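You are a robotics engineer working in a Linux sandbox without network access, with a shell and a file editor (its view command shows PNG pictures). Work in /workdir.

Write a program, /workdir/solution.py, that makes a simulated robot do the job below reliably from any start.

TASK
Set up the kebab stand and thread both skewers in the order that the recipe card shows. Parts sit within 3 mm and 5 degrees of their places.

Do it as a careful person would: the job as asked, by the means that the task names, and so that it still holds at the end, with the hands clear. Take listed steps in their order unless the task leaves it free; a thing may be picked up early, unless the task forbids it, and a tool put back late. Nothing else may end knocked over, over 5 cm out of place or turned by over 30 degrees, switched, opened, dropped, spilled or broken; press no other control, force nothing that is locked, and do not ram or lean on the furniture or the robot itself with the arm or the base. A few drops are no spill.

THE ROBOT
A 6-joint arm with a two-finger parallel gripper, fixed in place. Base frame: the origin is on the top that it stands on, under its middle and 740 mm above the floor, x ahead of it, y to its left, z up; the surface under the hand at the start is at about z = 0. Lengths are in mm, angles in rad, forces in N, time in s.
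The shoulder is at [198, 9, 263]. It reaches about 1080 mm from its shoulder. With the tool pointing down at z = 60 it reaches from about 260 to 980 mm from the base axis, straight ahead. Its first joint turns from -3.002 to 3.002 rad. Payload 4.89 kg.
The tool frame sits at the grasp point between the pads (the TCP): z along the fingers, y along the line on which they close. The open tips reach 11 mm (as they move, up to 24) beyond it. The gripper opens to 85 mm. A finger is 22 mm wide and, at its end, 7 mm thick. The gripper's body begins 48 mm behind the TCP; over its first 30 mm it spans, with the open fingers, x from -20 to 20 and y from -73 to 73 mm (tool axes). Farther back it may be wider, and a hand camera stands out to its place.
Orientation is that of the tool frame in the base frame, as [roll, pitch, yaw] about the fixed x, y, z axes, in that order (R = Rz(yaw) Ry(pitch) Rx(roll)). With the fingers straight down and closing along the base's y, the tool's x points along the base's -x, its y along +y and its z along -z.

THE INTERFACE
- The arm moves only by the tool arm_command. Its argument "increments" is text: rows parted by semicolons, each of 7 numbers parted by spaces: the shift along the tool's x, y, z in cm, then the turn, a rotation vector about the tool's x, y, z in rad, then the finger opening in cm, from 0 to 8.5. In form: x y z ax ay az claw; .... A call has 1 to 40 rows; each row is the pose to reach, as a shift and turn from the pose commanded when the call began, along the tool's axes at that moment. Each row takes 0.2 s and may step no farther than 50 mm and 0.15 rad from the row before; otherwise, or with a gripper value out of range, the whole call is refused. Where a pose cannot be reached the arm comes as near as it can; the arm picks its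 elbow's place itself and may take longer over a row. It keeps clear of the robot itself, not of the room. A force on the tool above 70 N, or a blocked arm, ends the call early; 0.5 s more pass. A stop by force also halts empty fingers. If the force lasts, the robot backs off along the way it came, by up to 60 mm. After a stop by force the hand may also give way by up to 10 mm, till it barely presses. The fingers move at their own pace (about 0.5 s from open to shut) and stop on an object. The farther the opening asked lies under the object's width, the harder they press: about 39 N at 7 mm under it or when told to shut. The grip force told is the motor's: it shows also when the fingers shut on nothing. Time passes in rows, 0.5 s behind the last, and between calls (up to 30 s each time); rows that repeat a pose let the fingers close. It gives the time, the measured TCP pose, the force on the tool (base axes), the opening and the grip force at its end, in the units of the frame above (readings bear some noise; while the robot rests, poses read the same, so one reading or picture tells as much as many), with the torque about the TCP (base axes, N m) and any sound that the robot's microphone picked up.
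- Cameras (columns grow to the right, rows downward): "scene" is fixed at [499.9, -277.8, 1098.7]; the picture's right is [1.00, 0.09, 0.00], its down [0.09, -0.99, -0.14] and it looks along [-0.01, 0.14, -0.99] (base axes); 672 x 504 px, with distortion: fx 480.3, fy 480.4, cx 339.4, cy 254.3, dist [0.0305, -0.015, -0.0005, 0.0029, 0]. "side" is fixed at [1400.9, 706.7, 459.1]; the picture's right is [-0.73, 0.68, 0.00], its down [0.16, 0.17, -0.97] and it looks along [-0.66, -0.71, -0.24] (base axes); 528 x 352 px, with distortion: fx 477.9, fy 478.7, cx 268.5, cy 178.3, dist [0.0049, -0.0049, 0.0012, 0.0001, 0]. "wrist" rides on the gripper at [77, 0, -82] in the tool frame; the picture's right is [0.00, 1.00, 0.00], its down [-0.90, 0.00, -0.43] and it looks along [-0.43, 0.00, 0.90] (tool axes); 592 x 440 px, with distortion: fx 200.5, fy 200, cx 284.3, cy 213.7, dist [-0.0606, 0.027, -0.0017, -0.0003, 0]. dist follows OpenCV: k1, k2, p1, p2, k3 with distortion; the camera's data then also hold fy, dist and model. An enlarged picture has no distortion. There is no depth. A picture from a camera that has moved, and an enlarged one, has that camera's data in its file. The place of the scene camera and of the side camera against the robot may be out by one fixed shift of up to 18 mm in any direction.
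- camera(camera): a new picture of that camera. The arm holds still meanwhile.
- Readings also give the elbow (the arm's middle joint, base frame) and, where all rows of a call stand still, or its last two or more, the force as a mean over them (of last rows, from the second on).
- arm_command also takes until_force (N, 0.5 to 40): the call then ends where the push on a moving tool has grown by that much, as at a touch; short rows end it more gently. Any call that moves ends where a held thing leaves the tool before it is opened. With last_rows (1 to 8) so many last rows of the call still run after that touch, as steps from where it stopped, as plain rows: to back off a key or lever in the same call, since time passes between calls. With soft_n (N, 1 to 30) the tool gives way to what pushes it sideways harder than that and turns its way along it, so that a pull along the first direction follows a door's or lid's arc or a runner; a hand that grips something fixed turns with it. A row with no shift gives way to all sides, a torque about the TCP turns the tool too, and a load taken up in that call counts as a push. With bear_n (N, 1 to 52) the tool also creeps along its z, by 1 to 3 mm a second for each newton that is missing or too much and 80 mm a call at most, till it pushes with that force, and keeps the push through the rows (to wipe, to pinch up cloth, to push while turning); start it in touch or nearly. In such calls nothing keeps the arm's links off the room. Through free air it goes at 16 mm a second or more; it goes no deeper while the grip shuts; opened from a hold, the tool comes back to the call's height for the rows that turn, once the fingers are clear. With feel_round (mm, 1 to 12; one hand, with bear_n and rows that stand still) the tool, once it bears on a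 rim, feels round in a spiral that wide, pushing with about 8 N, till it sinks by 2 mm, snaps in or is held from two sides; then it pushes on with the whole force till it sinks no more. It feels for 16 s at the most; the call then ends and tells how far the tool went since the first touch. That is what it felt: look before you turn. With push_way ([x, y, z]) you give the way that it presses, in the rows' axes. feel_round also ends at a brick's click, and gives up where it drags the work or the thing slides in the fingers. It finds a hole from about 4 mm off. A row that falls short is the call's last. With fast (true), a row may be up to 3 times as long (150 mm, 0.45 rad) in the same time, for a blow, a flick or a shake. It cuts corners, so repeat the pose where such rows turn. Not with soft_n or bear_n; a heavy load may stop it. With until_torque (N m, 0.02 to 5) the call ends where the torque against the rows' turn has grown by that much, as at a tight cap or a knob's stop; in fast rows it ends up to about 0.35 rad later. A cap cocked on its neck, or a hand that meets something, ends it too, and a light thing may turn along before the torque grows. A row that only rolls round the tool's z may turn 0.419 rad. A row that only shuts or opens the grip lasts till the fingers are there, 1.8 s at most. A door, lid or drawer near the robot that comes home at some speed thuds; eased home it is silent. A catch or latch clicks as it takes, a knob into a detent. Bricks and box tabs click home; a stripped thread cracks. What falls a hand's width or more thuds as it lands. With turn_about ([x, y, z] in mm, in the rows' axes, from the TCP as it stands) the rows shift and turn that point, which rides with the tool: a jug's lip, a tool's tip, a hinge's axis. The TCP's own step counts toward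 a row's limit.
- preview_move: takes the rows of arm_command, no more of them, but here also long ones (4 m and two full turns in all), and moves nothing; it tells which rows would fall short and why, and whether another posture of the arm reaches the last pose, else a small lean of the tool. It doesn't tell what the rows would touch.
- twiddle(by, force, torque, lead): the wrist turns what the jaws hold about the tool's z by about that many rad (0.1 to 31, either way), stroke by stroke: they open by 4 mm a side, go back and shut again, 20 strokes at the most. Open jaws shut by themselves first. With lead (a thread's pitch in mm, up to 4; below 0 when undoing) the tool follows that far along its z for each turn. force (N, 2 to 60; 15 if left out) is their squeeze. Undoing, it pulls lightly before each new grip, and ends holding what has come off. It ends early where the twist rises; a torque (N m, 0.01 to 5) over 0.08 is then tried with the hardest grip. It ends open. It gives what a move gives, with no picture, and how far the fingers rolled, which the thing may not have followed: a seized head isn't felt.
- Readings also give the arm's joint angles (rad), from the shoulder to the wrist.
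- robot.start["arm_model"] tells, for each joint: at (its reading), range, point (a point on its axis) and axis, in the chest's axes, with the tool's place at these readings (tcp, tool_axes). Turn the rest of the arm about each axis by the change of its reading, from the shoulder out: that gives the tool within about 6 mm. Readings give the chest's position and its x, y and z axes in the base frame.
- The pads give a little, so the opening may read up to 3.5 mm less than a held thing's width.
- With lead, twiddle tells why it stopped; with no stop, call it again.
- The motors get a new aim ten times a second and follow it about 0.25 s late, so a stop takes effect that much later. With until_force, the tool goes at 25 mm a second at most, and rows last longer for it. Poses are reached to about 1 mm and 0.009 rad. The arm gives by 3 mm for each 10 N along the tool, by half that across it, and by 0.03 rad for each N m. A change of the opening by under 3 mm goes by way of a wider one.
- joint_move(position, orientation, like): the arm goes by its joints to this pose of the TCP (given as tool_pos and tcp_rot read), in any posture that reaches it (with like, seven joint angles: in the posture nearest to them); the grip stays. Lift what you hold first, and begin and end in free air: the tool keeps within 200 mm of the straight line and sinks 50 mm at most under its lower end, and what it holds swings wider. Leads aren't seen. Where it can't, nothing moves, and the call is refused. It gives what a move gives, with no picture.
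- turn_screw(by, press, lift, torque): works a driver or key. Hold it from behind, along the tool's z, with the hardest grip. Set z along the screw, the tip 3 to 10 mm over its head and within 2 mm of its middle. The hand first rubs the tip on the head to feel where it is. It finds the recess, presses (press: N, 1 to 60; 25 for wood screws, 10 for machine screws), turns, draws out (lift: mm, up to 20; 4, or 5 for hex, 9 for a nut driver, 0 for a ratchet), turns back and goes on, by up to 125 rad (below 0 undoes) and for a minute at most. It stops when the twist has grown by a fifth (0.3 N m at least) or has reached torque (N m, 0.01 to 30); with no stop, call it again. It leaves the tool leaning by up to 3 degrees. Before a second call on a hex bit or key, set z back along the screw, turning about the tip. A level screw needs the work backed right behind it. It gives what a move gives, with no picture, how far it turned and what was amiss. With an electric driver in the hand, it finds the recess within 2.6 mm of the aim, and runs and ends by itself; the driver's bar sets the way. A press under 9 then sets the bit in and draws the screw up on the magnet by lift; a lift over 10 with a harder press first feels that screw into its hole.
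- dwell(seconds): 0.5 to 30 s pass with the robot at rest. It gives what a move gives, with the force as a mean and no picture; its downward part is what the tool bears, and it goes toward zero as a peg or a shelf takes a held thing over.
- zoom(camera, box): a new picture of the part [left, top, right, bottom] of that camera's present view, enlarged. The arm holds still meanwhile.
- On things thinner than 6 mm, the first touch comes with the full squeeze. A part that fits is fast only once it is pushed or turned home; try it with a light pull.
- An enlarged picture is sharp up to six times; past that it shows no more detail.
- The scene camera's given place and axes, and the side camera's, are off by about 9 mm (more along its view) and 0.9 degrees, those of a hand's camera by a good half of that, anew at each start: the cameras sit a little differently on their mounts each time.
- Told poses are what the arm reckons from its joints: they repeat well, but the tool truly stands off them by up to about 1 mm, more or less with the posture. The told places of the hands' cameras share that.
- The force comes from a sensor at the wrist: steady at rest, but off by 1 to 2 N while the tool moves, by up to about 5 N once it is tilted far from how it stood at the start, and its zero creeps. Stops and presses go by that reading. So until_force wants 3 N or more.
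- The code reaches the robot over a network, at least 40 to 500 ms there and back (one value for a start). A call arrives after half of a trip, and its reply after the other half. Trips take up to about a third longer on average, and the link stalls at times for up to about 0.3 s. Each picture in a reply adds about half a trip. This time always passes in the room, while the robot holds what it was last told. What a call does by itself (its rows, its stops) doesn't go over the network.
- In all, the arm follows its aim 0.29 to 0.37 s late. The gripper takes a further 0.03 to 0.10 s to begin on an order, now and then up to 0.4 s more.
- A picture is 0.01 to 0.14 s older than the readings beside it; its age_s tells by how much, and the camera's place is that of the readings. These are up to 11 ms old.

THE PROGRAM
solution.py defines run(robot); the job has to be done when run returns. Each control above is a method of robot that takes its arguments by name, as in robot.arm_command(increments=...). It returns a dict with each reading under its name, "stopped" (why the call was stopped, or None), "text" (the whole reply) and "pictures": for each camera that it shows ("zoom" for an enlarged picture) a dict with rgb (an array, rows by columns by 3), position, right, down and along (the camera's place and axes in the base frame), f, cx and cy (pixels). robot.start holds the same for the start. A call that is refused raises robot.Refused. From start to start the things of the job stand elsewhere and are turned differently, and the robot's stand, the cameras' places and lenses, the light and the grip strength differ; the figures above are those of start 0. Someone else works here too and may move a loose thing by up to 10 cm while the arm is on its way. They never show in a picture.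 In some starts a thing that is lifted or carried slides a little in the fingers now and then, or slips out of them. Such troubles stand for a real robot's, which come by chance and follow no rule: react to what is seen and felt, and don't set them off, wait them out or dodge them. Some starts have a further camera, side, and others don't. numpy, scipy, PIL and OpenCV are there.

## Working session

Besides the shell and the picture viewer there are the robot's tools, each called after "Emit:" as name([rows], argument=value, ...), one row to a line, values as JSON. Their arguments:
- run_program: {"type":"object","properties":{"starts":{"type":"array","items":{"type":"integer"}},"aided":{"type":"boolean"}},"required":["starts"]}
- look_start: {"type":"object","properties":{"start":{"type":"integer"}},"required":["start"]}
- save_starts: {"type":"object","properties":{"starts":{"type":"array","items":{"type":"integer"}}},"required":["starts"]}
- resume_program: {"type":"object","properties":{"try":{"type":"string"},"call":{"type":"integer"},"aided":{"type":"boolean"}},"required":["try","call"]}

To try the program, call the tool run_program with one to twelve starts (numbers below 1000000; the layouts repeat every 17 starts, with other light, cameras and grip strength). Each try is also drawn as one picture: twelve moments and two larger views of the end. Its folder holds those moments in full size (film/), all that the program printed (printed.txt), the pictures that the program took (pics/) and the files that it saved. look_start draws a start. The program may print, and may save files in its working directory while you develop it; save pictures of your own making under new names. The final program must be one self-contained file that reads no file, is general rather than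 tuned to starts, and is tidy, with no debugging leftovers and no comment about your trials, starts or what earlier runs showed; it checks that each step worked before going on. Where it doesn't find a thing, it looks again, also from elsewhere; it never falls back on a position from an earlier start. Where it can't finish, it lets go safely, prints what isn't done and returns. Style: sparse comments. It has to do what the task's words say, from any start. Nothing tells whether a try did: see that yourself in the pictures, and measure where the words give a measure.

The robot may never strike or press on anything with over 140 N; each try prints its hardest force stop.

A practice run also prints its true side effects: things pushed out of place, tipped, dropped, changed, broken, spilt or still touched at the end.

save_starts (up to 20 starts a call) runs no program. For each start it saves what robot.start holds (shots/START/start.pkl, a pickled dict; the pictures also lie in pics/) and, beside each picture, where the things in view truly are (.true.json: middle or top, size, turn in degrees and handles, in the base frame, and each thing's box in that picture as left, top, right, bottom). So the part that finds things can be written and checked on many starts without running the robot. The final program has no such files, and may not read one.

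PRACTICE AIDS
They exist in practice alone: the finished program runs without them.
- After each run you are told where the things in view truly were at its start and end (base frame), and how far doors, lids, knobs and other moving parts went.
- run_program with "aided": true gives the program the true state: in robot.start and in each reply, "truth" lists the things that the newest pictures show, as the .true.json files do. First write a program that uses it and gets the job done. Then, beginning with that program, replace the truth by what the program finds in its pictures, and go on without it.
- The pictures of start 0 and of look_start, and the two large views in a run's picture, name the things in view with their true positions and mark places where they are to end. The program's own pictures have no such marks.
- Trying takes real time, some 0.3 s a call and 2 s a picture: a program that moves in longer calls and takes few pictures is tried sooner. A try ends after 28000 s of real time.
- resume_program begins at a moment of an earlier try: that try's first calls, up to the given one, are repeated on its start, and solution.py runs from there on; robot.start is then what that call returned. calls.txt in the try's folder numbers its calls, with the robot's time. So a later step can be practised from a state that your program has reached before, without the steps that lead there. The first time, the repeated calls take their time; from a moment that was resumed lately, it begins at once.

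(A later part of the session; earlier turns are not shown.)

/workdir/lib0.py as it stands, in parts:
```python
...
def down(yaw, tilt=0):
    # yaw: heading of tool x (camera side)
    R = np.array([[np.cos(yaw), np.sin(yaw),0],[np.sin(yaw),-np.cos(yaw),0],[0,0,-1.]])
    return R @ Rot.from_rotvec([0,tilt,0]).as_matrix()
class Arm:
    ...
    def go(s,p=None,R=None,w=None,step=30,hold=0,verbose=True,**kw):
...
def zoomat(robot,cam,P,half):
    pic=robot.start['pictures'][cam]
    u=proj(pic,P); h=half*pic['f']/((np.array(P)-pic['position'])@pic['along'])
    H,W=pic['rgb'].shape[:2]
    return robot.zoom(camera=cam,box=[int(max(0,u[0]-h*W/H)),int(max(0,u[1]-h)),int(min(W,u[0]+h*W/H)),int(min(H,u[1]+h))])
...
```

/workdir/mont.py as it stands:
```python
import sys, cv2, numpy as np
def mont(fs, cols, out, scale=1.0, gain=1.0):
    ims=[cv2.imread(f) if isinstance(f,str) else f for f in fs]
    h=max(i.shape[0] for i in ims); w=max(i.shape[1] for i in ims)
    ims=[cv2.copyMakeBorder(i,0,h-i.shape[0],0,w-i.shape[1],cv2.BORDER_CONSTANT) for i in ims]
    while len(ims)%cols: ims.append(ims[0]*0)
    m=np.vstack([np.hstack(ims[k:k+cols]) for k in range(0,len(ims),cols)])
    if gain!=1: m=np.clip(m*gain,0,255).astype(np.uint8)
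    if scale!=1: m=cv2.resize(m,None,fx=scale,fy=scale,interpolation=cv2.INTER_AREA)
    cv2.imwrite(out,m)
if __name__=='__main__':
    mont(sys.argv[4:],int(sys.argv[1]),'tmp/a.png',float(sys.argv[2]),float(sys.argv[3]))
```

```bash
cd /workdir; cat lib0.py > solution.py; cat >> solution.py <<'EOF'
def run(robot):
    a=Arm(robot)
    a.go([400,-100,330])
    def pv(path):
        rows=[]
        for p,R in path:
            rows.append([*(a.R.T@(np.array(p,float)-a.p)/10),*Rot.from_matrix(a.R.T@R).as_rotvec(),8.5])
        t=time.time()
        r=robot.preview_move(increments='; '.join(' '.join('%.4f'%v for v in r) for r in rows))
        print({k:v for k,v in r.items() if k not in('truth',)},'%.1f'%(time.time()-t))
    pv([([321,-105,120],down(np.pi)),([321,-105,20],down(np.pi))])
    pv([([261,47,300],down(np.pi)),([261,47,110],down(np.pi))])
    pv([([239,-30,300],down(np.pi,0.8)),([239,-30,110],down(np.pi,0.8))])
    pv([([239,-30,300],down(np.pi,-0.8)),([239,-30,110],down(np.pi,-0.8))])
    pv([([400,-100,100],down(np.pi)),([400,-100,-50],down(np.pi))])
    pv([([400,-100,100],down(np.pi,-.8)),([100,-100,100],down(np.pi,-.8))])
    pv([([1100,-100,100],down(np.pi))])
    pv([([400,-100,330],down(np.pi/2)),([400,-100,330],down(0.1)),([400,-100,330],down(-1))])
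    # hand views
    a.go([450,-150,150],down(np.radians(135)))
    zoomat(robot,'side',a.p+[0,0,90],130)
    a.go([450,-150,150],down(np.radians(225)))
    zoomat(robot,'side',a.p+[0,0,90],130)
    a.go(w=35,hold=3)
    zoomat(robot,'side',a.p+[0,0,90],130)
    zoomat(robot,'side',a.p+[0,0,220],300)
    zoomat(robot,'side',[0,0,150],250)
    zoomat(robot,'scene',[0,0,100],250)
EOF
```

```text
(no output)
```

Emit:
run_program(starts=[1], aided=true)

```text
start 1: the program ran to its end; ended at 18 s after 18 calls; force stops 0; side effects: none; picture: runs/006_start1/film.png
truly, at the start (base frame, mm): iron kebab stand middle [338.0, -308.0, 18.0], turned -91.0 degrees; drip trough middle [218.0, -257.0, 9.0], turned -106.0 degrees; steel skewer middle [98.0, -374.0, 77.0], turned -168.0 degrees; baby potato middle [727.0, -106.0, 14.0], turned 36.0 degrees; shallot chunk middle [762.0, -412.0, 12.0], turned 123.0 degrees; zucchini round middle [687.0, -417.0, 20.0], turned -16.0 degrees; cherry tomato middle [438.0, -397.0, 14.0], turned 170.0 degrees; steel skewer middle [115.0, -452.0, 77.0], turned -168.0 degrees; baby potato middle [611.0, -411.0, 24.0], turned 16.0 degrees; shallot chunk middle [637.0, -266.0, 22.0], turned 125.0 degrees; zucchini round middle [460.0, -169.0, 10.0], turned 6.0 degrees; cherry tomato middle [539.0, -236.0, 24.0], turned 88.0 degrees; kebab recipe card middle [414.0, -577.0, 133.0], turned -180.0 degrees; skewer holder middle [107.0, -413.0, 13.0], turned -168.0 degrees
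truly, at the end (base frame, mm): iron kebab stand middle [338.0, -308.0, 18.0], turned -91.0 degrees; drip trough middle [218.0, -257.0, 9.0], turned -106.0 degrees; steel skewer middle [98.0, -374.0, 77.0], turned -168.0 degrees; baby potato middle [727.0, -106.0, 14.0], turned 36.0 degrees; shallot chunk middle [762.0, -412.0, 12.0], turned 123.0 degrees; zucchini round middle [687.0, -417.0, 20.0], turned -16.0 degrees; cherry tomato middle [438.0, -397.0, 14.0], turned 170.0 degrees; steel skewer middle [115.0, -452.0, 77.0], turned -168.0 degrees; baby potato middle [611.0, -411.0, 24.0], turned 16.0 degrees; shallot chunk middle [637.0, -266.0, 22.0], turned 125.0 degrees; zucchini round middle [460.0, -169.0, 10.0], turned 6.0 degrees; cherry tomato middle [539.0, -236.0, 24.0], turned 88.0 degrees; white prep board middle [611.0, -288.0, 5.0], turned -177.0 degrees; kebab recipe card middle [414.0, -577.0, 133.0], turned -180.0 degrees
es the last pose from here; it does with the tool turned by [-0.192, 0.192, 0.0] rad about the base axes)", 'would fall short': "row 2 (row 2: the arm would meet the robot's body; short by 21.0 mm and 0.0 rad; no clear posture reaches the last pose from here; it does with the tool turned by [-0.192, 0.192, 0.0] rad about the base axes)", 'pictures': {}} 0.2
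{'stopped': None, 'text': "would fall short: row 2 (row 2: the arm would meet the robot's body; short by 102.0 mm and 0.0 rad; another posture of the arm reaches the last pose)", 'would fall short': "row 2 (row 2: the arm would meet the robot's body; short by 102.0 mm and 0.0 rad; another posture of the arm reaches the last pose)", 'pictures': {}} 0.3
{'stopped': None, 'text': 'every row is in reach', 'every row is in reach': '', 'pictures': {}} 0.3
{'stopped': None, 'text': "would fall short: row 1, 2 (row 1: the arm can't take that pose from this posture; short by 69.0 mm and 0.314 rad; no clear posture reaches the last pose from here)", 'would fall short': "row 1, 2 (row 1: the arm can't take that pose from this posture; short by 69.0 mm and 0.314 rad; no clear posture reaches the last pose from here)", 'pictures': {}} 0.3
{'stopped': None, 'text': 'every row is in reach', 'every row is in reach': '', 'pictures': {}} 0.9
{'stopped': None, 'text': "would fall short: row 1, 2 (row 1: the arm would meet the robot's body; short by 85.0 mm and 0.297 rad; no clear posture reaches the last pose from here)", 'would fall short': "row 1, 2 (row 1: the arm would meet the robot's body; short by 85.0 mm and 0.297 rad; no clear posture reaches the last pose from here)", 'pictures': {}} 0.4
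{'stopped': None, 'text': 'would fall short: row 1 (row 1: joint 3 at its end (1 is at the shoulder); short by 133.0 mm and 0.0 rad; no clear posture reaches the last pose from here)', 'would fall short': 'row 1 (row 1: joint 3 at its end (1 is at the shoulder); short by 133.0 mm and 0.0 rad; no clear posture reaches the last pose from here)', 'pictures': {}} 0.3
{'stopped': None, 'text': 'every row is in reach', 'every row is in reach': '', 'pictures': {}} 0.3
go [ 450. -150.  150.] -> [450.4, -149.4, 150.5] [-3.138, -0.003, 2.356] F [0.0, 0.2, 0.0] w 85.2 0.1 stop None t 8.8 [] 1.1s
go [ 450. -150.  150.] -> [450.6, -149.4, 150.2] [3.138, 0.0, -2.354] F [0.2, 0.0, 0.2] w 85.2 0.0 stop None t 12.9 [] 1.7s
go [ 450. -150.  150.] -> [450.6, -149.4, 150.2] [3.138, 0.0, -2.358] F [0.1, 0.1, 0.0] w 35.5 0.0 stop None t 15.5 [] 1.0s
```

```bash
cd /workdir; python3 mont.py 3 1 1.5 $(ls runs/006_start1/pics/*zoom.png)
```

```text
(no output)
```

View /workdir/tmp/a.png

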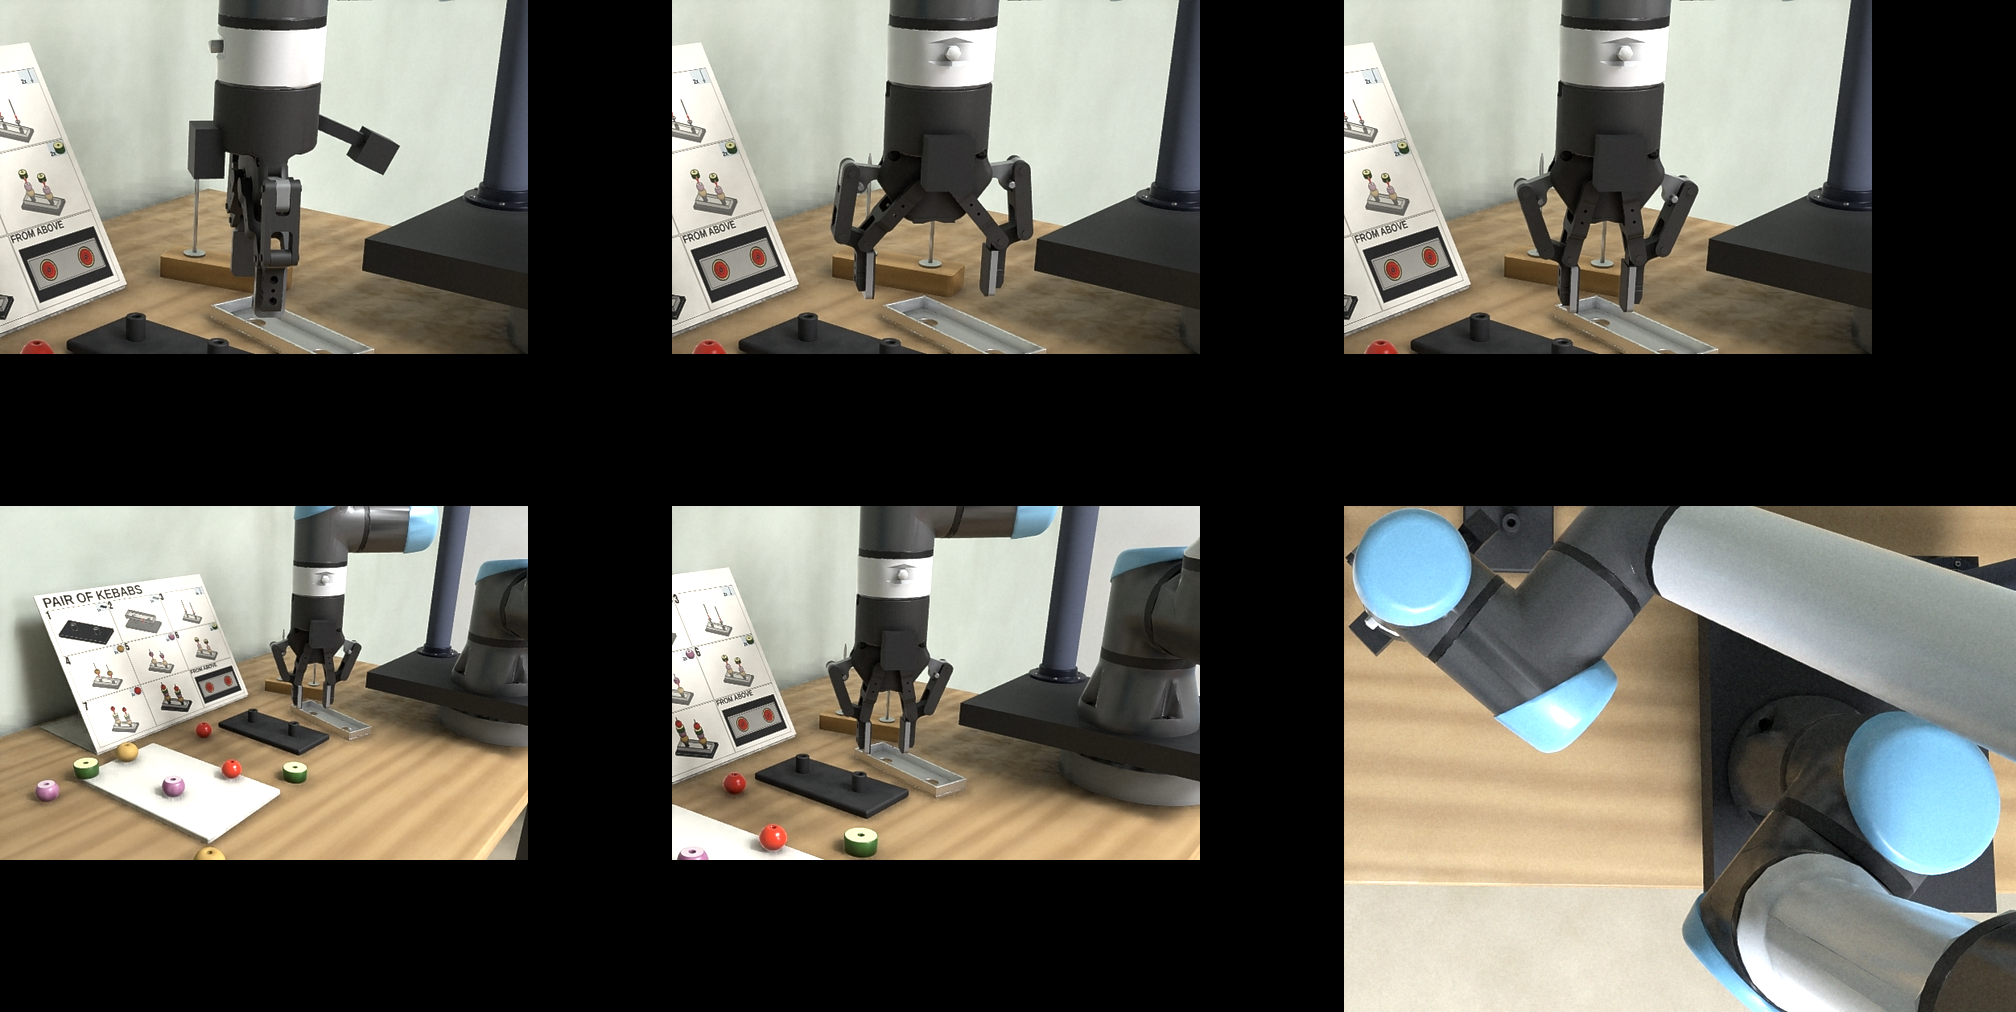

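```bash
cd /workdir; cat > kin.py <<'EOF'
import numpy as np
from scipy.spatial.transform import Rotation as Rot
UP=np.array([0,0,1.])
def unit(v): return v/np.linalg.norm(v,axis=-1,keepdims=True)
class Kin:
    def __init__(s):
        s.b=np.array([60,0,263.1]); s.a2,s.a3,s.d4,s.d5,s.d6=425,392,134,100,242.1
    def ik(s,p,R):
        z=R[:,2]; W=p-s.d6*z-s.b
        r=np.hypot(W[0],W[1])
        if r<s.d4+5: return None
        q1=np.arctan2(W[1],W[0])-np.arcsin(s.d4/r)
        q1=(q1+np.pi)%(2*np.pi)-np.pi
        er=np.array([np.cos(q1),np.sin(q1),0]); et=np.cross(UP,er)
        u=unit(np.cross(z,et)); A=W-s.d5*u
        rho,h=A@er,A[2]
        c=(rho**2+h*h-s.a2**2-s.a3**2)/(2*s.a2*s.a3)
        if abs(c)>1: return None
        q3=np.arccos(c); q2=np.arctan2(rho,h)-np.arctan2(s.a3*np.sin(q3),s.a2+s.a3*c)
        q4=q2+q3-np.arctan2(-u[2],u@er)
        return np.array([q1,q2,q3,q4,np.arccos(z@et),np.arctan2(-R[:,0]@np.cross(z,u),-R[:,0]@u)])
    def fk(s,q):
        er=np.array([np.cos(q[0]),np.sin(q[0]),0]); et=np.cross(UP,er)
        E=s.b+s.a2*(np.sin(q[1])*er+np.cos(q[1])*UP)
        A=E+s.a3*(np.sin(q[1]+q[2])*er+np.cos(q[1]+q[2])*UP)
        be=q[1]+q[2]-q[3]; u=np.cos(be)*er-np.sin(be)*UP
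        z=np.cross(et,u)*np.sin(q[4])+et*np.cos(q[4])
        x=-u*np.cos(q[5])-np.cross(z,u)*np.sin(q[5])
        W=A+s.d4*et+s.d5*u
        return W+s.d6*z,np.column_stack([x,np.cross(z,x),z]),dict(E=E,A=A,W=W,et=et,u=u,er=er)
EOF
python3 - <<'EOF'
import pickle,numpy as np,sys
sys.path.insert(0,'/workdir')
from kin import *
k=Kin()
for i in (0,9,12):
    d=pickle.load(open(f'/workdir/shots/{i}/start.pkl','rb'))
    p,R=np.array(d['tool_pos']),Rot.from_euler('xyz',d['tcp_rot']).as_matrix()
    q=k.ik(p,R); print(q.round(3),d['joint angles'],k.fk(q)[0]-p, np.abs(k.fk(q)[1]-R).max())
EOF
cat lib0.py kin.py > solution.py; cat >> solution.py <<'EOF'
def run(robot):
    a=Arm(robot); k=Kin()
    a.go([500,-100,330])
    rng=np.random.default_rng(0); out=[]
    q0=k.ik(a.p,a.R); t0=time.time()
    while len(out)<700 and time.time()-t0<400:
        az=rng.uniform(-2.2,2.4); r=rng.uniform(140,380)
        p=np.array([60+r*np.cos(az),r*np.sin(az),rng.choice([rng.uniform(15,150),rng.uniform(15,400)])])
        d=rng.uniform(0,6.283); t=rng.choice([0,1,1,1])*rng.uniform(0,1.1)
        R=Rot.from_rotvec([t*np.cos(d),t*np.sin(d),0]).as_matrix()@down(rng.uniform(0,6.283))
        q=k.ik(p,R)
        if q is None or abs(q[5])>3 or q[2]>2.84 or abs(q[0])>2.9: continue
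        qa=q0.copy(); qa[0]=q[0]; qa[5]=q[5]
        qs=[q0+(qa-q0)*i/6 for i in range(1,7)]+[qa+(q-qa)*f for f in [.2,.35]+list(np.linspace(.45,1,20))]
        rows=[]
        for qq in qs:
            pp,RR,_=k.fk(qq)
            rows.append([*(a.R.T@(pp-a.p)/10),*Rot.from_matrix(a.R.T@RR).as_rotvec(),8.5])
        try:
            r=robot.preview_move(increments='; '.join(' '.join('%.4f'%v for v in r) for r in rows))
            out.append((np.array(qs),r['text']))
        except robot.Refused as e: print(e)
    pickle.dump(out,open('prev.pkl','wb')); print(len(out))
EOF
```

```text
[-1.508 -0.087  2.094  2.008  1.571 -1.508] [-1.508, -0.087, 0.0, 2.093, 2.007, 1.571, -1.508] [ 2.84217094e-14  5.68434189e-14 -1.13686838e-13] 1.1102230246251565e-16
[ 0.659 -0.049  2.105  2.056  1.571  0.66 ] [0.66, -0.049, 0.0, 2.105, 2.056, 1.571, 0.658] [ 0.00000000e+00 -5.68434189e-14 -5.68434189e-14] 1.9287954001539164e-16
[-1.272  0.241  1.725  1.966  1.568 -1.271] [-1.272, 0.241, 0.0, 1.726, 1.965, 1.567, -1.272] [0. 0. 0.] 1.1102230246251565e-16
```

Emit:
run_program(starts=[1])

```text
start 1: the program ran to its end; ended at 159 s after 492 calls; force stops 0; side effects: none; picture: runs/007_start1/film.png
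truly, at the start (base frame, mm): iron kebab stand middle [338.0, -308.0, 18.0], turned -91.0 degrees; drip trough middle [218.0, -257.0, 9.0], turned -106.0 degrees; steel skewer middle [98.0, -374.0, 77.0], turned -168.0 degrees; baby potato middle [727.0, -106.0, 14.0], turned 36.0 degrees; shallot chunk middle [762.0, -412.0, 12.0], turned 123.0 degrees; zucchini round middle [687.0, -417.0, 20.0], turned -16.0 degrees; cherry tomato middle [438.0, -397.0, 14.0], turned 170.0 degrees; steel skewer middle [115.0, -452.0, 77.0], turned -168.0 degrees; baby potato middle [611.0, -411.0, 24.0], turned 16.0 degrees; shallot chunk middle [637.0, -266.0, 22.0], turned 125.0 degrees; zucchini round middle [460.0, -169.0, 10.0], turned 6.0 degrees; cherry tomato middle [539.0, -236.0, 24.0], turned 88.0 degrees; kebab recipe card middle [414.0, -577.0, 133.0], turned -180.0 degrees; skewer holder middle [107.0, -413.0, 13.0], turned -168.0 degrees
truly, at the end (base frame, mm): iron kebab stand middle [338.0, -308.0, 18.0], turned -91.0 degrees; drip trough middle [218.0, -257.0, 9.0], turned -106.0 degrees; steel skewer middle [98.0, -374.0, 77.0], turned -168.0 degrees; baby potato middle [727.0, -106.0, 14.0], turned 36.0 degrees; shallot chunk middle [762.0, -412.0, 12.0], turned 123.0 degrees; zucchini round middle [687.0, -417.0, 20.0], turned -16.0 degrees; cherry tomato middle [438.0, -397.0, 14.0], turned 170.0 degrees; steel skewer middle [115.0, -452.0, 77.0], turned -168.0 degrees; baby potato middle [611.0, -411.0, 24.0], turned 16.0 degrees; shallot chunk middle [637.0, -266.0, 22.0], turned 125.0 degrees; zucchini round middle [460.0, -169.0, 10.0], turned 6.0 degrees; cherry tomato middle [539.0, -236.0, 24.0], turned 88.0 degrees; white prep board middle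 [611.0, -288.0, 5.0], turned -177.0 degrees
go [ 500. -100.  330.] -> [500.5, -99.5, 330.4] [-3.14, -0.002, 3.142] F [0.0, -0.3, -0.2] w 85.2 0.0 stop None t 4.4 [] 2.5s
491
```

```bash
cd /workdir; ls runs/007_start1; cat > fitself.py <<'EOF'
import pickle,re,numpy as np,collections,glob
from kin import *
k=Kin()
f=glob.glob('runs/007_start1/**/prev.pkl',recursive=True)[0]
out=pickle.load(open(f,'rb'))
free=[];bnd=[]
why=collections.Counter()
for qs,t in out:
    m=re.search(r'\(row (\d+): ([^;]*);',t)
    if not m: free+=list(qs[6:]); continue
    n=int(m.group(1))-1; why[m.group(2)]+=1
    free+=list(qs[6:max(6,n-1)])
    if n>7 and 'meet' in m.group(2): bnd.append(qs[n])
print(why,len(free),len(bnd))
pickle.dump((np.array(free),np.array(bnd)),open('tmp/self.pkl','wb'))
def seg(a,b,n=12): return a+np.linspace(0,1,n)[:,None]*(b-a)
def feats(q):
    p,R,c=k.fk(q); et=c['et']; z=R[:,2]
    parts=dict(fore=seg(c['E']+7*et,c['A']+7*et),w1=seg(c['A']+7*et,c['A']+150*et),w2=seg(c['W']-100*c['u'],c['W']+20*c['u']),w3=seg(c['W']-30*z,p-110*z),
      hand=seg(p-100*z,p+10*z),fing=np.array([p+R@[0,s*55,t] for s in(-1,1) for t in(-70,-40,-10)]),cam=(p+R@[80,0,-88])[None])
    body=dict(col=seg(np.array([60,0,100.]),k.b+30*UP),sh=seg(k.b,k.b+150*et),up=seg(k.b+138*et,c['E']+138*et,30),pole=seg(np.array([-30,-160,100.]),np.array([-30,-160,1100.]),60))
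    F={}
    for a,A in parts.items():
        for b,B in body.items(): F[a,b]=np.linalg.norm(A[:,None]-B[None],axis=2).min()
        F[a,'plate']=np.linalg.norm(np.maximum(np.abs(A-[0,-45,85])-[140,165,15],0),axis=1).min()
    return F
FF=[feats(q) for q in free]; FB=[feats(q) for q in bnd]
mins={key:min(f[key] for f in FF) for key in FF[0]}
ex=collections.defaultdict(list)
for f in FB:
    key=min(f,key=lambda x:f[x]-mins[x]); ex[key].append(round(f[key]-mins[key]))
for key in mins: print(key,round(mins[key]),len(ex[key]),sorted(ex[key])[-12:])
print('max elbow free',max(q[2] for q in free))
EOF
python3 fitself.py
```

```text
calls.txt
film
film.png
pics
prev.pkl
printed.txt
solution.py
Counter({"the arm would meet the robot's body": 156, 'joint 6 at its end (1 is at the shoulder)': 83}) 6701 79
('fore', 'col') 135 0 []
('fore', 'sh') 149 0 []
('fore', 'up') 131 34 [0, 0, 0, 0, 0, 0, 0, 0, 0, 0, 0, 0]
('fore', 'pole') 33 0 []
('fore', 'plate') 87 0 []
('w1', 'col') 135 7 [-15, -13, -9, -8, -5, -3, -3]
('w1', 'sh') 149 15 [-9, -8, -8, -8, -7, -7, -5, -4, -4, -4, -2, -2]
('w1', 'up') 137 0 []
('w1', 'pole') 56 0 []
('w1', 'plate') 77 0 []
('w2', 'col') 190 0 []
('w2', 'sh') 149 0 []
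('w2', 'up') 137 0 []
('w2', 'pole') 86 0 []
('w2', 'plate') 113 0 []
('w3', 'col') 156 0 []
('w3', 'sh') 149 3 [-19, -3, -2]
('w3', 'up') 147 1 [-25]
('w3', 'pole') 123 0 []
('w3', 'plate') 96 0 []
('hand', 'col') 140 0 []
('hand', 'sh') 88 2 [-11, -4]
('hand', 'up') 77 0 []
('hand', 'pole') 47 0 []
('hand', 'plate') 27 1 [-5]
('fing', 'col') 112 1 [-17]
('fing', 'sh') 93 6 [-12, -12, -10, -8, -4, -2]
('fing', 'up') 88 0 []
('fing', 'pole') 60 1 [-17]
('fing', 'plate') 21 3 [-17, -11, -8]
('cam', 'col') 130 1 [-13]
('cam', 'sh') 94 2 [-3, -2]
('cam', 'up') 95 1 [-1]
('cam', 'pole') 55 0 []
('cam', 'plate') 31 1 [-3]
max elbow free 2.7840046664209903
```

```bash
cd /workdir; cat >> fitself.py <<'EOF'
print('----')
del mins['fore','up']
for q,f in zip(bnd,FB):
    key=min(mins,key=lambda x:f[x]-mins[x])
    if f[key]-mins[key]>-1: print(q.round(2),key,round(f[key]),round(f[key]-mins[key]),k.fk(q)[2]['A'].round(), k.fk(q)[0].round())
EOF
python3 fitself.py | sed -n '/----/,$p'
```

```text
----
[ 1.43  0.46  2.78  3.29  2.35 -1.31] ('w2', 'up') 138 0 [ 81. 147. 254.] [133. 249.  86.]
[ 0.61 -0.44  2.1   1.65  1.67  0.45] ('fore', 'pole') 89 56 [231. 119. 612.] [248. 266. 370.]
[ 0.56 -0.45  2.24  1.09  1.51  2.25] ('hand', 'sh') 121 33 [228. 106. 561.] [ 82. 191. 311.]
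[-1.89  0.18  2.42  2.15  1.93 -1.53] ('fore', 'pole') 43 10 [ -29. -264.  344.] [  20. -270.   97.]
[ 0.52 -0.03  2.71  2.51  2.58  1.13] ('w2', 'col') 213 23 [200.  79. 335.] [301.  56. 190.]
[ 0.46 -0.71  2.63  1.75  1.51 -1.74] ('fing', 'sh') 104 11 [142.  41. 451.] [127. 199. 196.]
[ 0.17 -1.16  2.47  1.31  1.57 -0.06] ('hand', 'sh') 90 2 [ 48.  -2. 533.] [125. 147. 291.]
[ 1.37 -0.39  2.05  1.66  1.57 -1.1 ] ('fore', 'pole') 52 19 [105. 224. 622.] [ -7. 348. 380.]
[ 0.52 -0.58  2.07  1.49  1.57  1.09] ('fore', 'pole') 101 68 [197.  78. 650.] [216. 245. 408.]
[ 1.32 -0.33  2.21  1.49  1.55  2.42] ('fore', 'pole') 56 23 [118. 228. 547.] [-17. 263. 285.]
[ 0.69 -0.34  2.5   2.23  1.55 -2.25] ('fore', 'pole') 78 45 [201. 117. 446.] [203. 299. 212.]
[ 0.52 -0.56  2.17  1.39  1.26 -1.54] ('fore', 'pole') 101 68 [205.  83. 606.] [141. 287. 359.]
[-0.    0.08  2.78  2.41  1.46 -1.67] ('w2', 'up') 138 1 [203.  -0. 310.] [188. 160.  50.]
[ 1.01 -0.29  2.64  1.99  1.47  0.07] ('fore', 'pole') 63 30 [144. 134. 396.] [ 14. 227. 136.]
[-0.44 -1.14  2.33  1.19  1.57  1.61] ('fing', 'sh') 95 2 [ 39.  10. 588.] [187.  89. 345.]
[ 0.79 -0.32  2.14  1.82  1.57  0.57] ('fore', 'pole') 70 37 [233. 174. 570.] [208. 340. 328.]
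[ 0.94 -0.33  2.34  1.91  1.92 -0.04] ('fore', 'pole') 53 20 [187. 176. 499.] [191. 269. 263.]
[ 0.5  -0.61  2.24  1.6   1.49  2.74] ('fore', 'pole') 106 73 [189.  71. 589.] [198. 252. 345.]
[ 0.95 -0.29  2.22  1.65  1.87  2.45] ('fore', 'pole') 68 35 [203. 200. 530.] [169. 262. 280.]
[-1.89  0.35  2.5   3.08  1.63  1.13] ('fore', 'pole') 42 9 [ -22. -247.  286.] [  42. -430.   74.]
[-0.88 -1.09  2.45  1.3   1.49 -0.56] ('fing', 'sh') 93 1 [ 64.  -5. 542.] [237.  28. 295.]
[-1.86  0.25  2.53  2.77  1.57  0.97] ('fore', 'pole') 48 15 [ -10. -234.  309.] [  90. -368.   67.]
[-1.91  0.14  2.37  2.13  1.61 -2.34] ('fore', 'pole') 39 6 [ -36. -274.  368.] [  79. -319.  106.]
[-1.94  0.24  2.38  2.41  1.95 -0.18] ('fore', 'pole') 34 1 [ -47. -276.  337.] [ -25. -340.   96.]
[ 1.12 -0.31  2.35  2.04  1.57 -0.27] ('fore', 'pole') 56 23 [156. 200. 491.] [ 79. 348. 249.]
[-0.31 -0.83  2.6   1.61  1.4   1.98] ('fing', 'sh') 97 5 [128. -22. 474.] [239. 126. 222.]
[-1.49 -0.51  2.39  1.25  1.52  0.2 ] ('fing', 'sh') 99 6 [  73. -166.  514.] [215. -91. 260.]
[ 0.05 -0.76  2.38  1.15  1.24 -0.14] ('fing', 'sh') 93 0 [157.   5. 554.] [133. 217. 304.]
[ 0.63 -0.37  2.03  1.65  1.57  1.55] ('fore', 'pole') 83 50 [250. 140. 626.] [251. 307. 384.]
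[-0.08  0.8   2.77  3.93  1.69 -1.94] ('w2', 'col') 195 4 [201. -12. 203.] [387.  78.  13.]
[ 1.13 -0.29  2.34  1.63  1.63  0.37] ('fore', 'pole') 61 28 [157. 204. 491.] [ 47. 252. 230.]
[ 0.48 -0.68  2.21  1.46  1.4  -1.47] ('fore', 'pole') 107 74 [169.  57. 610.] [163. 251. 365.]
[-1.89  0.06  2.36  2.32  1.63 -1.13] ('fore', 'pole') 43 10 [ -31. -271.  393.] [  57. -381.  143.]
[ 1.23 -0.3   2.23  1.34  1.51 -0.29] ('fore', 'pole') 61 28 [141. 228. 530.] [-16. 230. 274.]
```

```bash
cd /workdir; cat > tools.py <<'EOF'
import json,pickle,glob,numpy as np,cv2
def truth(i):
    seen={}
    for f in glob.glob(f'/workdir/shots/{i}/pics/*.true.json'):
        for t in json.load(open(f))['things']: seen[(t['name'],tuple(t['centre']))]=t
    return list(seen.values())
def start(i): return pickle.load(open(f'/workdir/shots/{i}/start.pkl','rb'))
def loadpic(f):
    p=json.load(open(f[:-4]+'.json'))
    for k in ('position','right','down','along','dist'):
        if k in p: p[k]=np.array(p[k])
    p['rgb']=cv2.imread(f)[...,::-1].copy(); return p
def project(p,P):
    d=np.asarray(P,float)-p['position']; z=d@p['along']; x=d@p['right']/z; y=d@p['down']/z
    if 'dist' in p:
        k1,k2,p1,p2,k3=p['dist']; r=x*x+y*y; g=1+r*(k1+r*(k2+r*k3))
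        x,y=x*g+2*p1*x*y+p2*(r+2*x*x),y*g+p1*(r+2*y*y)+2*p2*x*y
    return np.stack([p['cx']+p['f']*x,p['cy']+p.get('fy',p['f'])*y],-1)
def ortho(p,x0,x1,y0,y1,z,mm):
    X,Y=np.meshgrid(np.arange(x0,x1,mm),np.arange(y1,y0,-mm))
    uv=project(p,np.stack([X,Y,X*0+z],-1)).astype(np.float32)
    return cv2.remap(p['rgb'],uv[...,0],uv[...,1],cv2.INTER_LINEAR)
EOF
python3 - <<'EOF'
import sys; sys.path.insert(0,'/workdir')
from tools import *; from mont import mont
ims=[]
for i in (0,3,10,11,12,2):
    p=start(i)['pictures']['scene']
    o=np.clip(ortho(p,-250,250,-300,200,100,1)[...,::-1]*2.2,0,255).astype(np.uint8).copy()
    cv2.rectangle(o,(250-140,200-120),(250+140,200+210),(0,255,0),1); cv2.circle(o,(250-30,200+160),27,(0,255,0))
    ims.append(o)
mont(ims,3,'/workdir/tmp/a.png')
EOF
```

```text
(no output)
```

View /workdir/tmp/a.png

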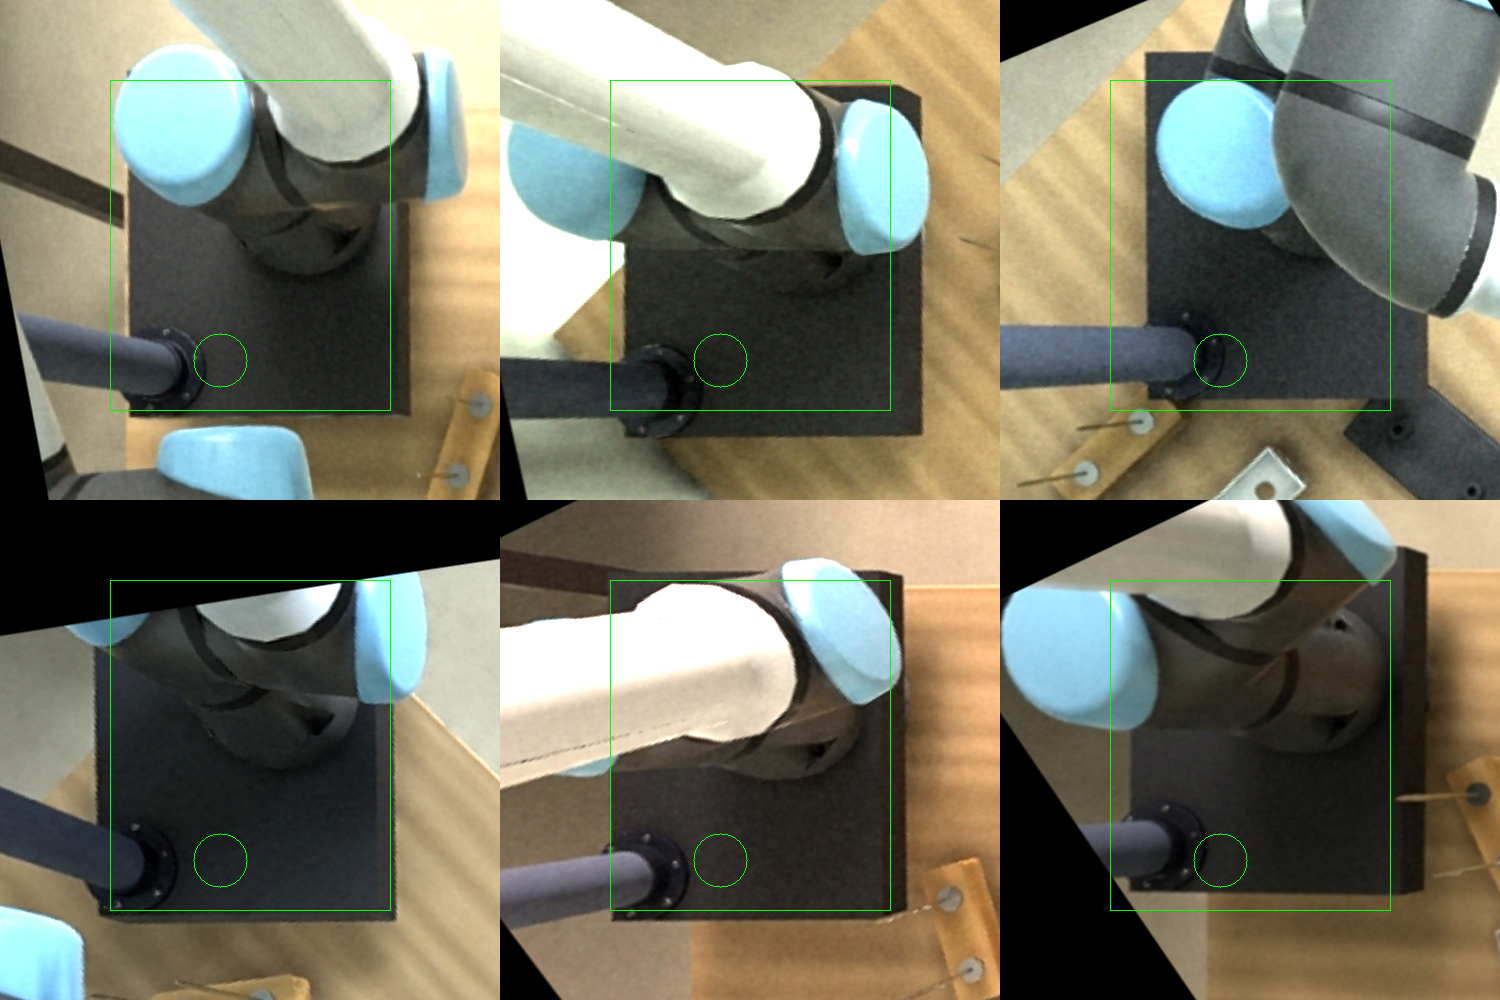

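```bash
cd /workdir; sed -i 's/\[-30,-160,/[-100,-168,/g; s/\[0,-45,85\])-\[140,165,15\]/[6,-42,83])-[136,170,17]/' fitself.py
python3 - <<'EOF'
s=open('/workdir/fitself.py').read()
s=s.replace("parts=dict(fore=seg(c['E']+7*et,c['A']+7*et),","parts=dict(upper=seg(k.b+138*et,c['E']+138*et,30),elb=seg(c['E'],c['E']+150*et),fore=seg(c['E']+7*et,c['A']+7*et,30),")
s=s.replace("mins={key:min(f[key] for f in FF) for key in FF[0]}","mins={key:min(f[key] for f in FF) for key in FF[0] if key not in [('fore','up'),('w1','up'),('w2','up')] and not(key[0] in('upper','elb') and key[1]!='pole')}")
s=s.replace("key=min(f,key=lambda x:f[x]-mins[x]); ex","key=min(mins,key=lambda x:f[x]-mins[x]); ex").replace("del mins['fore','up']","")
open('/workdir/fitself.py','w').write(s)
EOF
python3 fitself.py | grep -v ' 0 \[\]'
```

```text
Counter({"the arm would meet the robot's body": 156, 'joint 6 at its end (1 is at the shoulder)': 83}) 6701 79
('upper', 'pole') 16 2 [21, 52]
('fore', 'sh') 149 2 [0, 1]
('fore', 'pole') 72 19 [22, 23, 23, 26, 30, 33, 33, 40, 41, 41, 46, 51]
('w1', 'col') 135 7 [-15, -13, -9, -8, -5, -3, -3]
('w1', 'sh') 149 15 [-9, -8, -8, -8, -7, -7, -5, -4, -4, -4, -2, -2]
('w2', 'col') 190 2 [4, 23]
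('w3', 'sh') 149 3 [-19, -3, -2]
('w3', 'up') 147 1 [-25]
('hand', 'sh') 88 3 [-11, -4, 2]
('hand', 'pole') 69 1 [-21]
('hand', 'plate') 26 1 [-5]
('fing', 'col') 112 1 [-17]
('fing', 'sh') 93 12 [-12, -12, -10, -8, -4, -2, 0, 1, 2, 5, 6, 11]
('fing', 'plate') 19 4 [-17, -15, -7, 15]
('cam', 'col') 130 1 [-13]
('cam', 'sh') 94 3 [-3, -2, 31]
('cam', 'up') 95 1 [-1]
('cam', 'plate') 29 1 [-3]
max elbow free 2.7840046664209903
----
[ 1.43  0.46  2.78  3.29  2.35 -1.31] ('fore', 'sh') 149 0 [ 81. 147. 254.] [133. 249.  86.]
[ 0.56 -0.45  2.24  1.09  1.51  2.25] ('fore', 'pole') 76 4 [228. 106. 561.] [ 82. 191. 311.]
[-1.89  0.18  2.42  2.15  1.93 -1.53] ('fing', 'plate') 33 15 [ -29. -264.  344.] [  20. -270.   97.]
[ 0.52 -0.03  2.71  2.51  2.58  1.13] ('w2', 'col') 213 23 [200.  79. 335.] [301.  56. 190.]
[ 0.46 -0.71  2.63  1.75  1.51 -1.74] ('fing', 'sh') 104 11 [142.  41. 451.] [127. 199. 196.]
[ 0.17 -1.16  2.47  1.31  1.57 -0.06] ('hand', 'sh') 90 2 [ 48.  -2. 533.] [125. 147. 291.]
[ 1.37 -0.39  2.05  1.66  1.57 -1.1 ] ('upper', 'pole') 37 21 [105. 224. 622.] [ -7. 348. 380.]
[ 0.52 -0.58  2.07  1.49  1.57  1.09] ('fore', 'pole') 73 1 [197.  78. 650.] [216. 245. 408.]
[ 1.32 -0.33  2.21  1.49  1.55  2.42] ('upper', 'pole') 68 52 [118. 228. 547.] [-17. 263. 285.]
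[ 0.69 -0.34  2.5   2.23  1.55 -2.25] ('fore', 'pole') 94 22 [201. 117. 446.] [203. 299. 212.]
[ 0.52 -0.56  2.17  1.39  1.26 -1.54] ('fore', 'pole') 73 1 [205.  83. 606.] [141. 287. 359.]
[-0.    0.08  2.78  2.41  1.46 -1.67] ('fore', 'sh') 150 1 [203.  -0. 310.] [188. 160.  50.]
[ 1.01 -0.29  2.64  1.99  1.47  0.07] ('cam', 'sh') 125 31 [144. 134. 396.] [ 14. 227. 136.]
[-0.44 -1.14  2.33  1.19  1.57  1.61] ('fing', 'sh') 95 2 [ 39.  10. 588.] [187.  89. 345.]
[ 0.79 -0.32  2.14  1.82  1.57  0.57] ('fore', 'pole') 98 26 [233. 174. 570.] [208. 340. 328.]
[ 0.94 -0.33  2.34  1.91  1.92 -0.04] ('fore', 'pole') 96 23 [187. 176. 499.] [191. 269. 263.]
[ 0.5  -0.61  2.24  1.6   1.49  2.74] ('fore', 'pole') 78 5 [189.  71. 589.] [198. 252. 345.]
[ 0.95 -0.29  2.22  1.65  1.87  2.45] ('fore', 'pole') 113 41 [203. 200. 530.] [169. 262. 280.]
[-1.89  0.35  2.5   3.08  1.63  1.13] ('fore', 'pole') 106 33 [ -22. -247.  286.] [  42. -430.   74.]
[-0.88 -1.09  2.45  1.3   1.49 -0.56] ('fing', 'sh') 93 1 [ 64.  -5. 542.] [237.  28. 295.]
[-1.86  0.25  2.53  2.77  1.57  0.97] ('fore', 'pole') 112 40 [ -10. -234.  309.] [  90. -368.   67.]
[-1.91  0.14  2.37  2.13  1.61 -2.34] ('fore', 'pole') 102 30 [ -36. -274.  368.] [  79. -319.  106.]
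[-1.94  0.24  2.38  2.41  1.95 -0.18] ('fore', 'pole') 95 23 [ -47. -276.  337.] [ -25. -340.   96.]
[ 1.12 -0.31  2.35  2.04  1.57 -0.27] ('fore', 'pole') 113 41 [156. 200. 491.] [ 79. 348. 249.]
[-0.31 -0.83  2.6   1.61  1.4   1.98] ('fing', 'sh') 97 5 [128. -22. 474.] [239. 126. 222.]
[-1.49 -0.51  2.39  1.25  1.52  0.2 ] ('fing', 'sh') 99 6 [  73. -166.  514.] [215. -91. 260.]
[ 0.05 -0.76  2.38  1.15  1.24 -0.14] ('fing', 'sh') 93 0 [157.   5. 554.] [133. 217. 304.]
[ 0.63 -0.37  2.03  1.65  1.57  1.55] ('fore', 'pole') 87 15 [250. 140. 626.] [251. 307. 384.]
[-0.08  0.8   2.77  3.93  1.69 -1.94] ('w2', 'col') 195 4 [201. -12. 203.] [387.  78.  13.]
[ 1.13 -0.29  2.34  1.63  1.63  0.37] ('fore', 'pole') 118 46 [157. 204. 491.] [ 47. 252. 230.]
[ 0.48 -0.68  2.21  1.46  1.4  -1.47] ('fore', 'pole') 82 9 [169.  57. 610.] [163. 251. 365.]
[-1.89  0.06  2.36  2.32  1.63 -1.13] ('fore', 'pole') 105 33 [ -31. -271.  393.] [  57. -381.  143.]
[ 1.23 -0.3   2.23  1.34  1.51 -0.29] ('fore', 'pole') 123 51 [141. 228. 530.] [-16. 230. 274.]
```

```bash
cd /workdir; python3 - <<'EOF'
from tools import *
p=start(10)['pictures']['scene']
for z in (100,400,600,700,800,900,1000): print(z,project(p,[-90,-170,z]).round())
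EOF
cat lib0.py kin.py > solution.py; cat >> solution.py <<'EOF'
import re
def run(robot):
    a=Arm(robot); k=Kin()
    a.go([500,-100,430])
    robot.zoom(camera='scene',box=[400,0,672,330])
    robot.camera(camera='side')
    q0=k.ik(a.p,a.R); print(q0)
    def pv(qs):
        rows=[]
        for qq in qs:
            pp,RR,_=k.fk(qq)
            rows.append([*(a.R.T@(pp-a.p)/10),*Rot.from_matrix(a.R.T@RR).as_rotvec(),8.5])
        try: return robot.preview_move(increments='; '.join(' '.join('%.4f'%v for v in r) for r in rows))['text']
        except robot.Refused as e: return str(e)
    for q2,q3 in ((0,1.9),(0,1.5),(0,1.2),(0,.9),(0,.6),(0,.3),(-.2,1.2),(-.2,.9),(-.2,.6),(-.2,.3),(.2,.6),(.2,.3),(-.4,1.5),(-.4,1.2),(-.4,.9),(-.4,2.3),(-.7,2.5),(.3,1.5),(.6,1)):
        qa=np.array([-1.3,q2,q3,q2+q3,1.57,0])
        qs=[q0+(qa-q0)*i/6 for i in range(1,7)]+[qa+[-.05*i,0,0,0,0,0] for i in range(1,34)]
        t=pv(qs); m=re.search(r'\(row (\d+): ([^;]*);',t)
        print(q2,q3,k.fk(qa)[0][2].round(),(round(qs[int(m.group(1))-1][0],2),m.group(2)) if m else t)
    a.go([300,-170,420],down(np.pi,0.0))
    a.go([300,-170,420],down(np.pi,1.2))
    robot.camera(camera='wrist')
    a.go([300,-370,420],down(np.pi,1.2))
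    robot.camera(camera='wrist')
EOF
```

```text
100 [510. 272.]
400 [548. 207.]
600 [585. 145.]
700 [609. 105.]
800 [638.  56.]
900 [674.  -5.]
1000 [720. -83.]
```

Emit:
run_program(starts=[10], aided=true)

```text
start 10: the program ran to its end; ended at 18 s after 27 calls; force stops 0; side effects: none; picture: runs/008_start10/film.png
truly, at the start (base frame, mm): iron kebab stand middle [147.0, -284.0, 18.0], turned 140.0 degrees; drip trough middle [-82.0, -353.0, 9.0], turned 43.0 degrees; steel skewer middle [-164.0, -242.0, 77.0], turned 133.0 degrees; baby potato middle [34.0, -616.0, 14.0], turned 125.0 degrees; shallot chunk middle [82.0, -573.0, 12.0], turned -68.0 degrees; zucchini round middle [121.0, -660.0, 20.0], turned 70.0 degrees; cherry tomato middle [231.0, -818.0, 14.0], turned -101.0 degrees; steel skewer middle [-223.0, -296.0, 77.0], turned 133.0 degrees; baby potato middle [299.0, -619.0, 24.0], turned -32.0 degrees; shallot chunk middle [45.0, -504.0, 12.0], turned 92.0 degrees; zucchini round middle [334.0, -566.0, 20.0], turned 51.0 degrees; cherry tomato middle [79.0, -403.0, 14.0], turned 52.0 degrees
truly, at the end (base frame, mm): iron kebab stand middle [147.0, -284.0, 18.0], turned 140.0 degrees; drip trough middle [-82.0, -353.0, 9.0], turned 43.0 degrees; steel skewer middle [-164.0, -242.0, 77.0], turned 133.0 degrees; baby potato middle [34.0, -616.0, 14.0], turned 125.0 degrees; shallot chunk middle [82.0, -573.0, 12.0], turned -68.0 degrees; zucchini round middle [121.0, -660.0, 20.0], turned 70.0 degrees; cherry tomato middle [231.0, -818.0, 14.0], turned -101.0 degrees; steel skewer middle [-223.0, -296.0, 77.0], turned 133.0 degrees; baby potato middle [299.0, -619.0, 24.0], turned -32.0 degrees;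 shallot chunk middle [45.0, -504.0, 12.0], turned 92.0 degrees; zucchini round middle [334.0, -566.0, 20.0], turned 51.0 degrees; cherry tomato middle [79.0, -403.0, 14.0], turned 52.0 degrees
go [ 500. -100.  430.] -> [499.3, -99.8, 430.0] [3.141, 0.004, 3.141] F [-0.1, -0.1, -0.3] w 85.2 0.1 stop None t 3.2 [] 2.2s
[-0.52584865 -0.14503218  1.74563364  1.60203467  1.5692807  -0.52525551]
0 1.9 319.0 (np.float64(-2.05), "the arm would meet the robot's body")
0 1.5 474.0 (np.float64(-2.05), "the arm would meet the robot's body")
0 1.2 588.0 (np.float64(-1.9), "the arm would meet the robot's body")
0 0.9 690.0 (np.float64(-1.75), "the arm would meet the robot's body")
0 0.6 770.0 (np.float64(-1.8), "the arm would meet the robot's body")
0 0.3 820.0 (np.float64(-2.25), "the arm would meet the robot's body")
-0.2 1.2 649.0 (np.float64(-1.6), "the arm would meet the robot's body")
-0.2 0.9 737.0 (np.float64(-1.75), "the arm would meet the robot's body")
-0.2 0.6 799.0 (np.float64(-2.25), "the arm would meet the robot's body")
-0.2 0.3 828.0 (np.float64(-2.95), "the arm would meet the robot's body")
0.2 0.6 711.0 (np.float64(-1.85), "the arm would meet the robot's body")
0.2 0.3 782.0 (np.float64(-1.75), "the arm would meet the robot's body")
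-0.4 1.5 590.0 (np.float64(-1.65), "the arm would meet the robot's body")
-0.4 1.2 686.0 (np.float64(-1.9), "the arm would meet the robot's body")
-0.4 0.9 756.0 (np.float64(-2.55), "the arm would meet the robot's body")
-0.4 2.3 286.0 (np.float64(-1.95), "the arm would meet the robot's body")
-0.7 2.5 257.0 (np.float64(-2.45), "the arm would meet the robot's body")
0.3 1.5 338.0 (np.float64(-1.95), "the arm would meet the robot's body")
0.6 1 360.0 (np.float64(-2.0), "the arm would meet the robot's body")
go [ 300. -170.  420.] -> [300.3, -169.7, 420.5] [3.141, 0.004, 3.141] F [0.1, -0.4, -0.2] w 85.2 0.0 stop None t 11.7 [] 1.6s
go [ 300. -170.  420.] -> [300.5, -170.2, 420.8] [-3.141, -1.199, -3.134] F [-0.7, -0.1, 0.9] w 85.2 0.1 stop None t 14.6 [] 2.8s
go [ 300. -370.  420.] -> [300.0, -370.4, 420.4] [-3.14, -1.203, 3.137] F [-0.3, -0.2, 0.4] w 85.2 0.1 stop None t 17.3 [] 1.6s
```

```bash
cd /workdir; python3 mont.py 2 1 1.5 $(ls runs/008_start10/pics/*.png | grep -v 000_)
```

```text
(no output)
```

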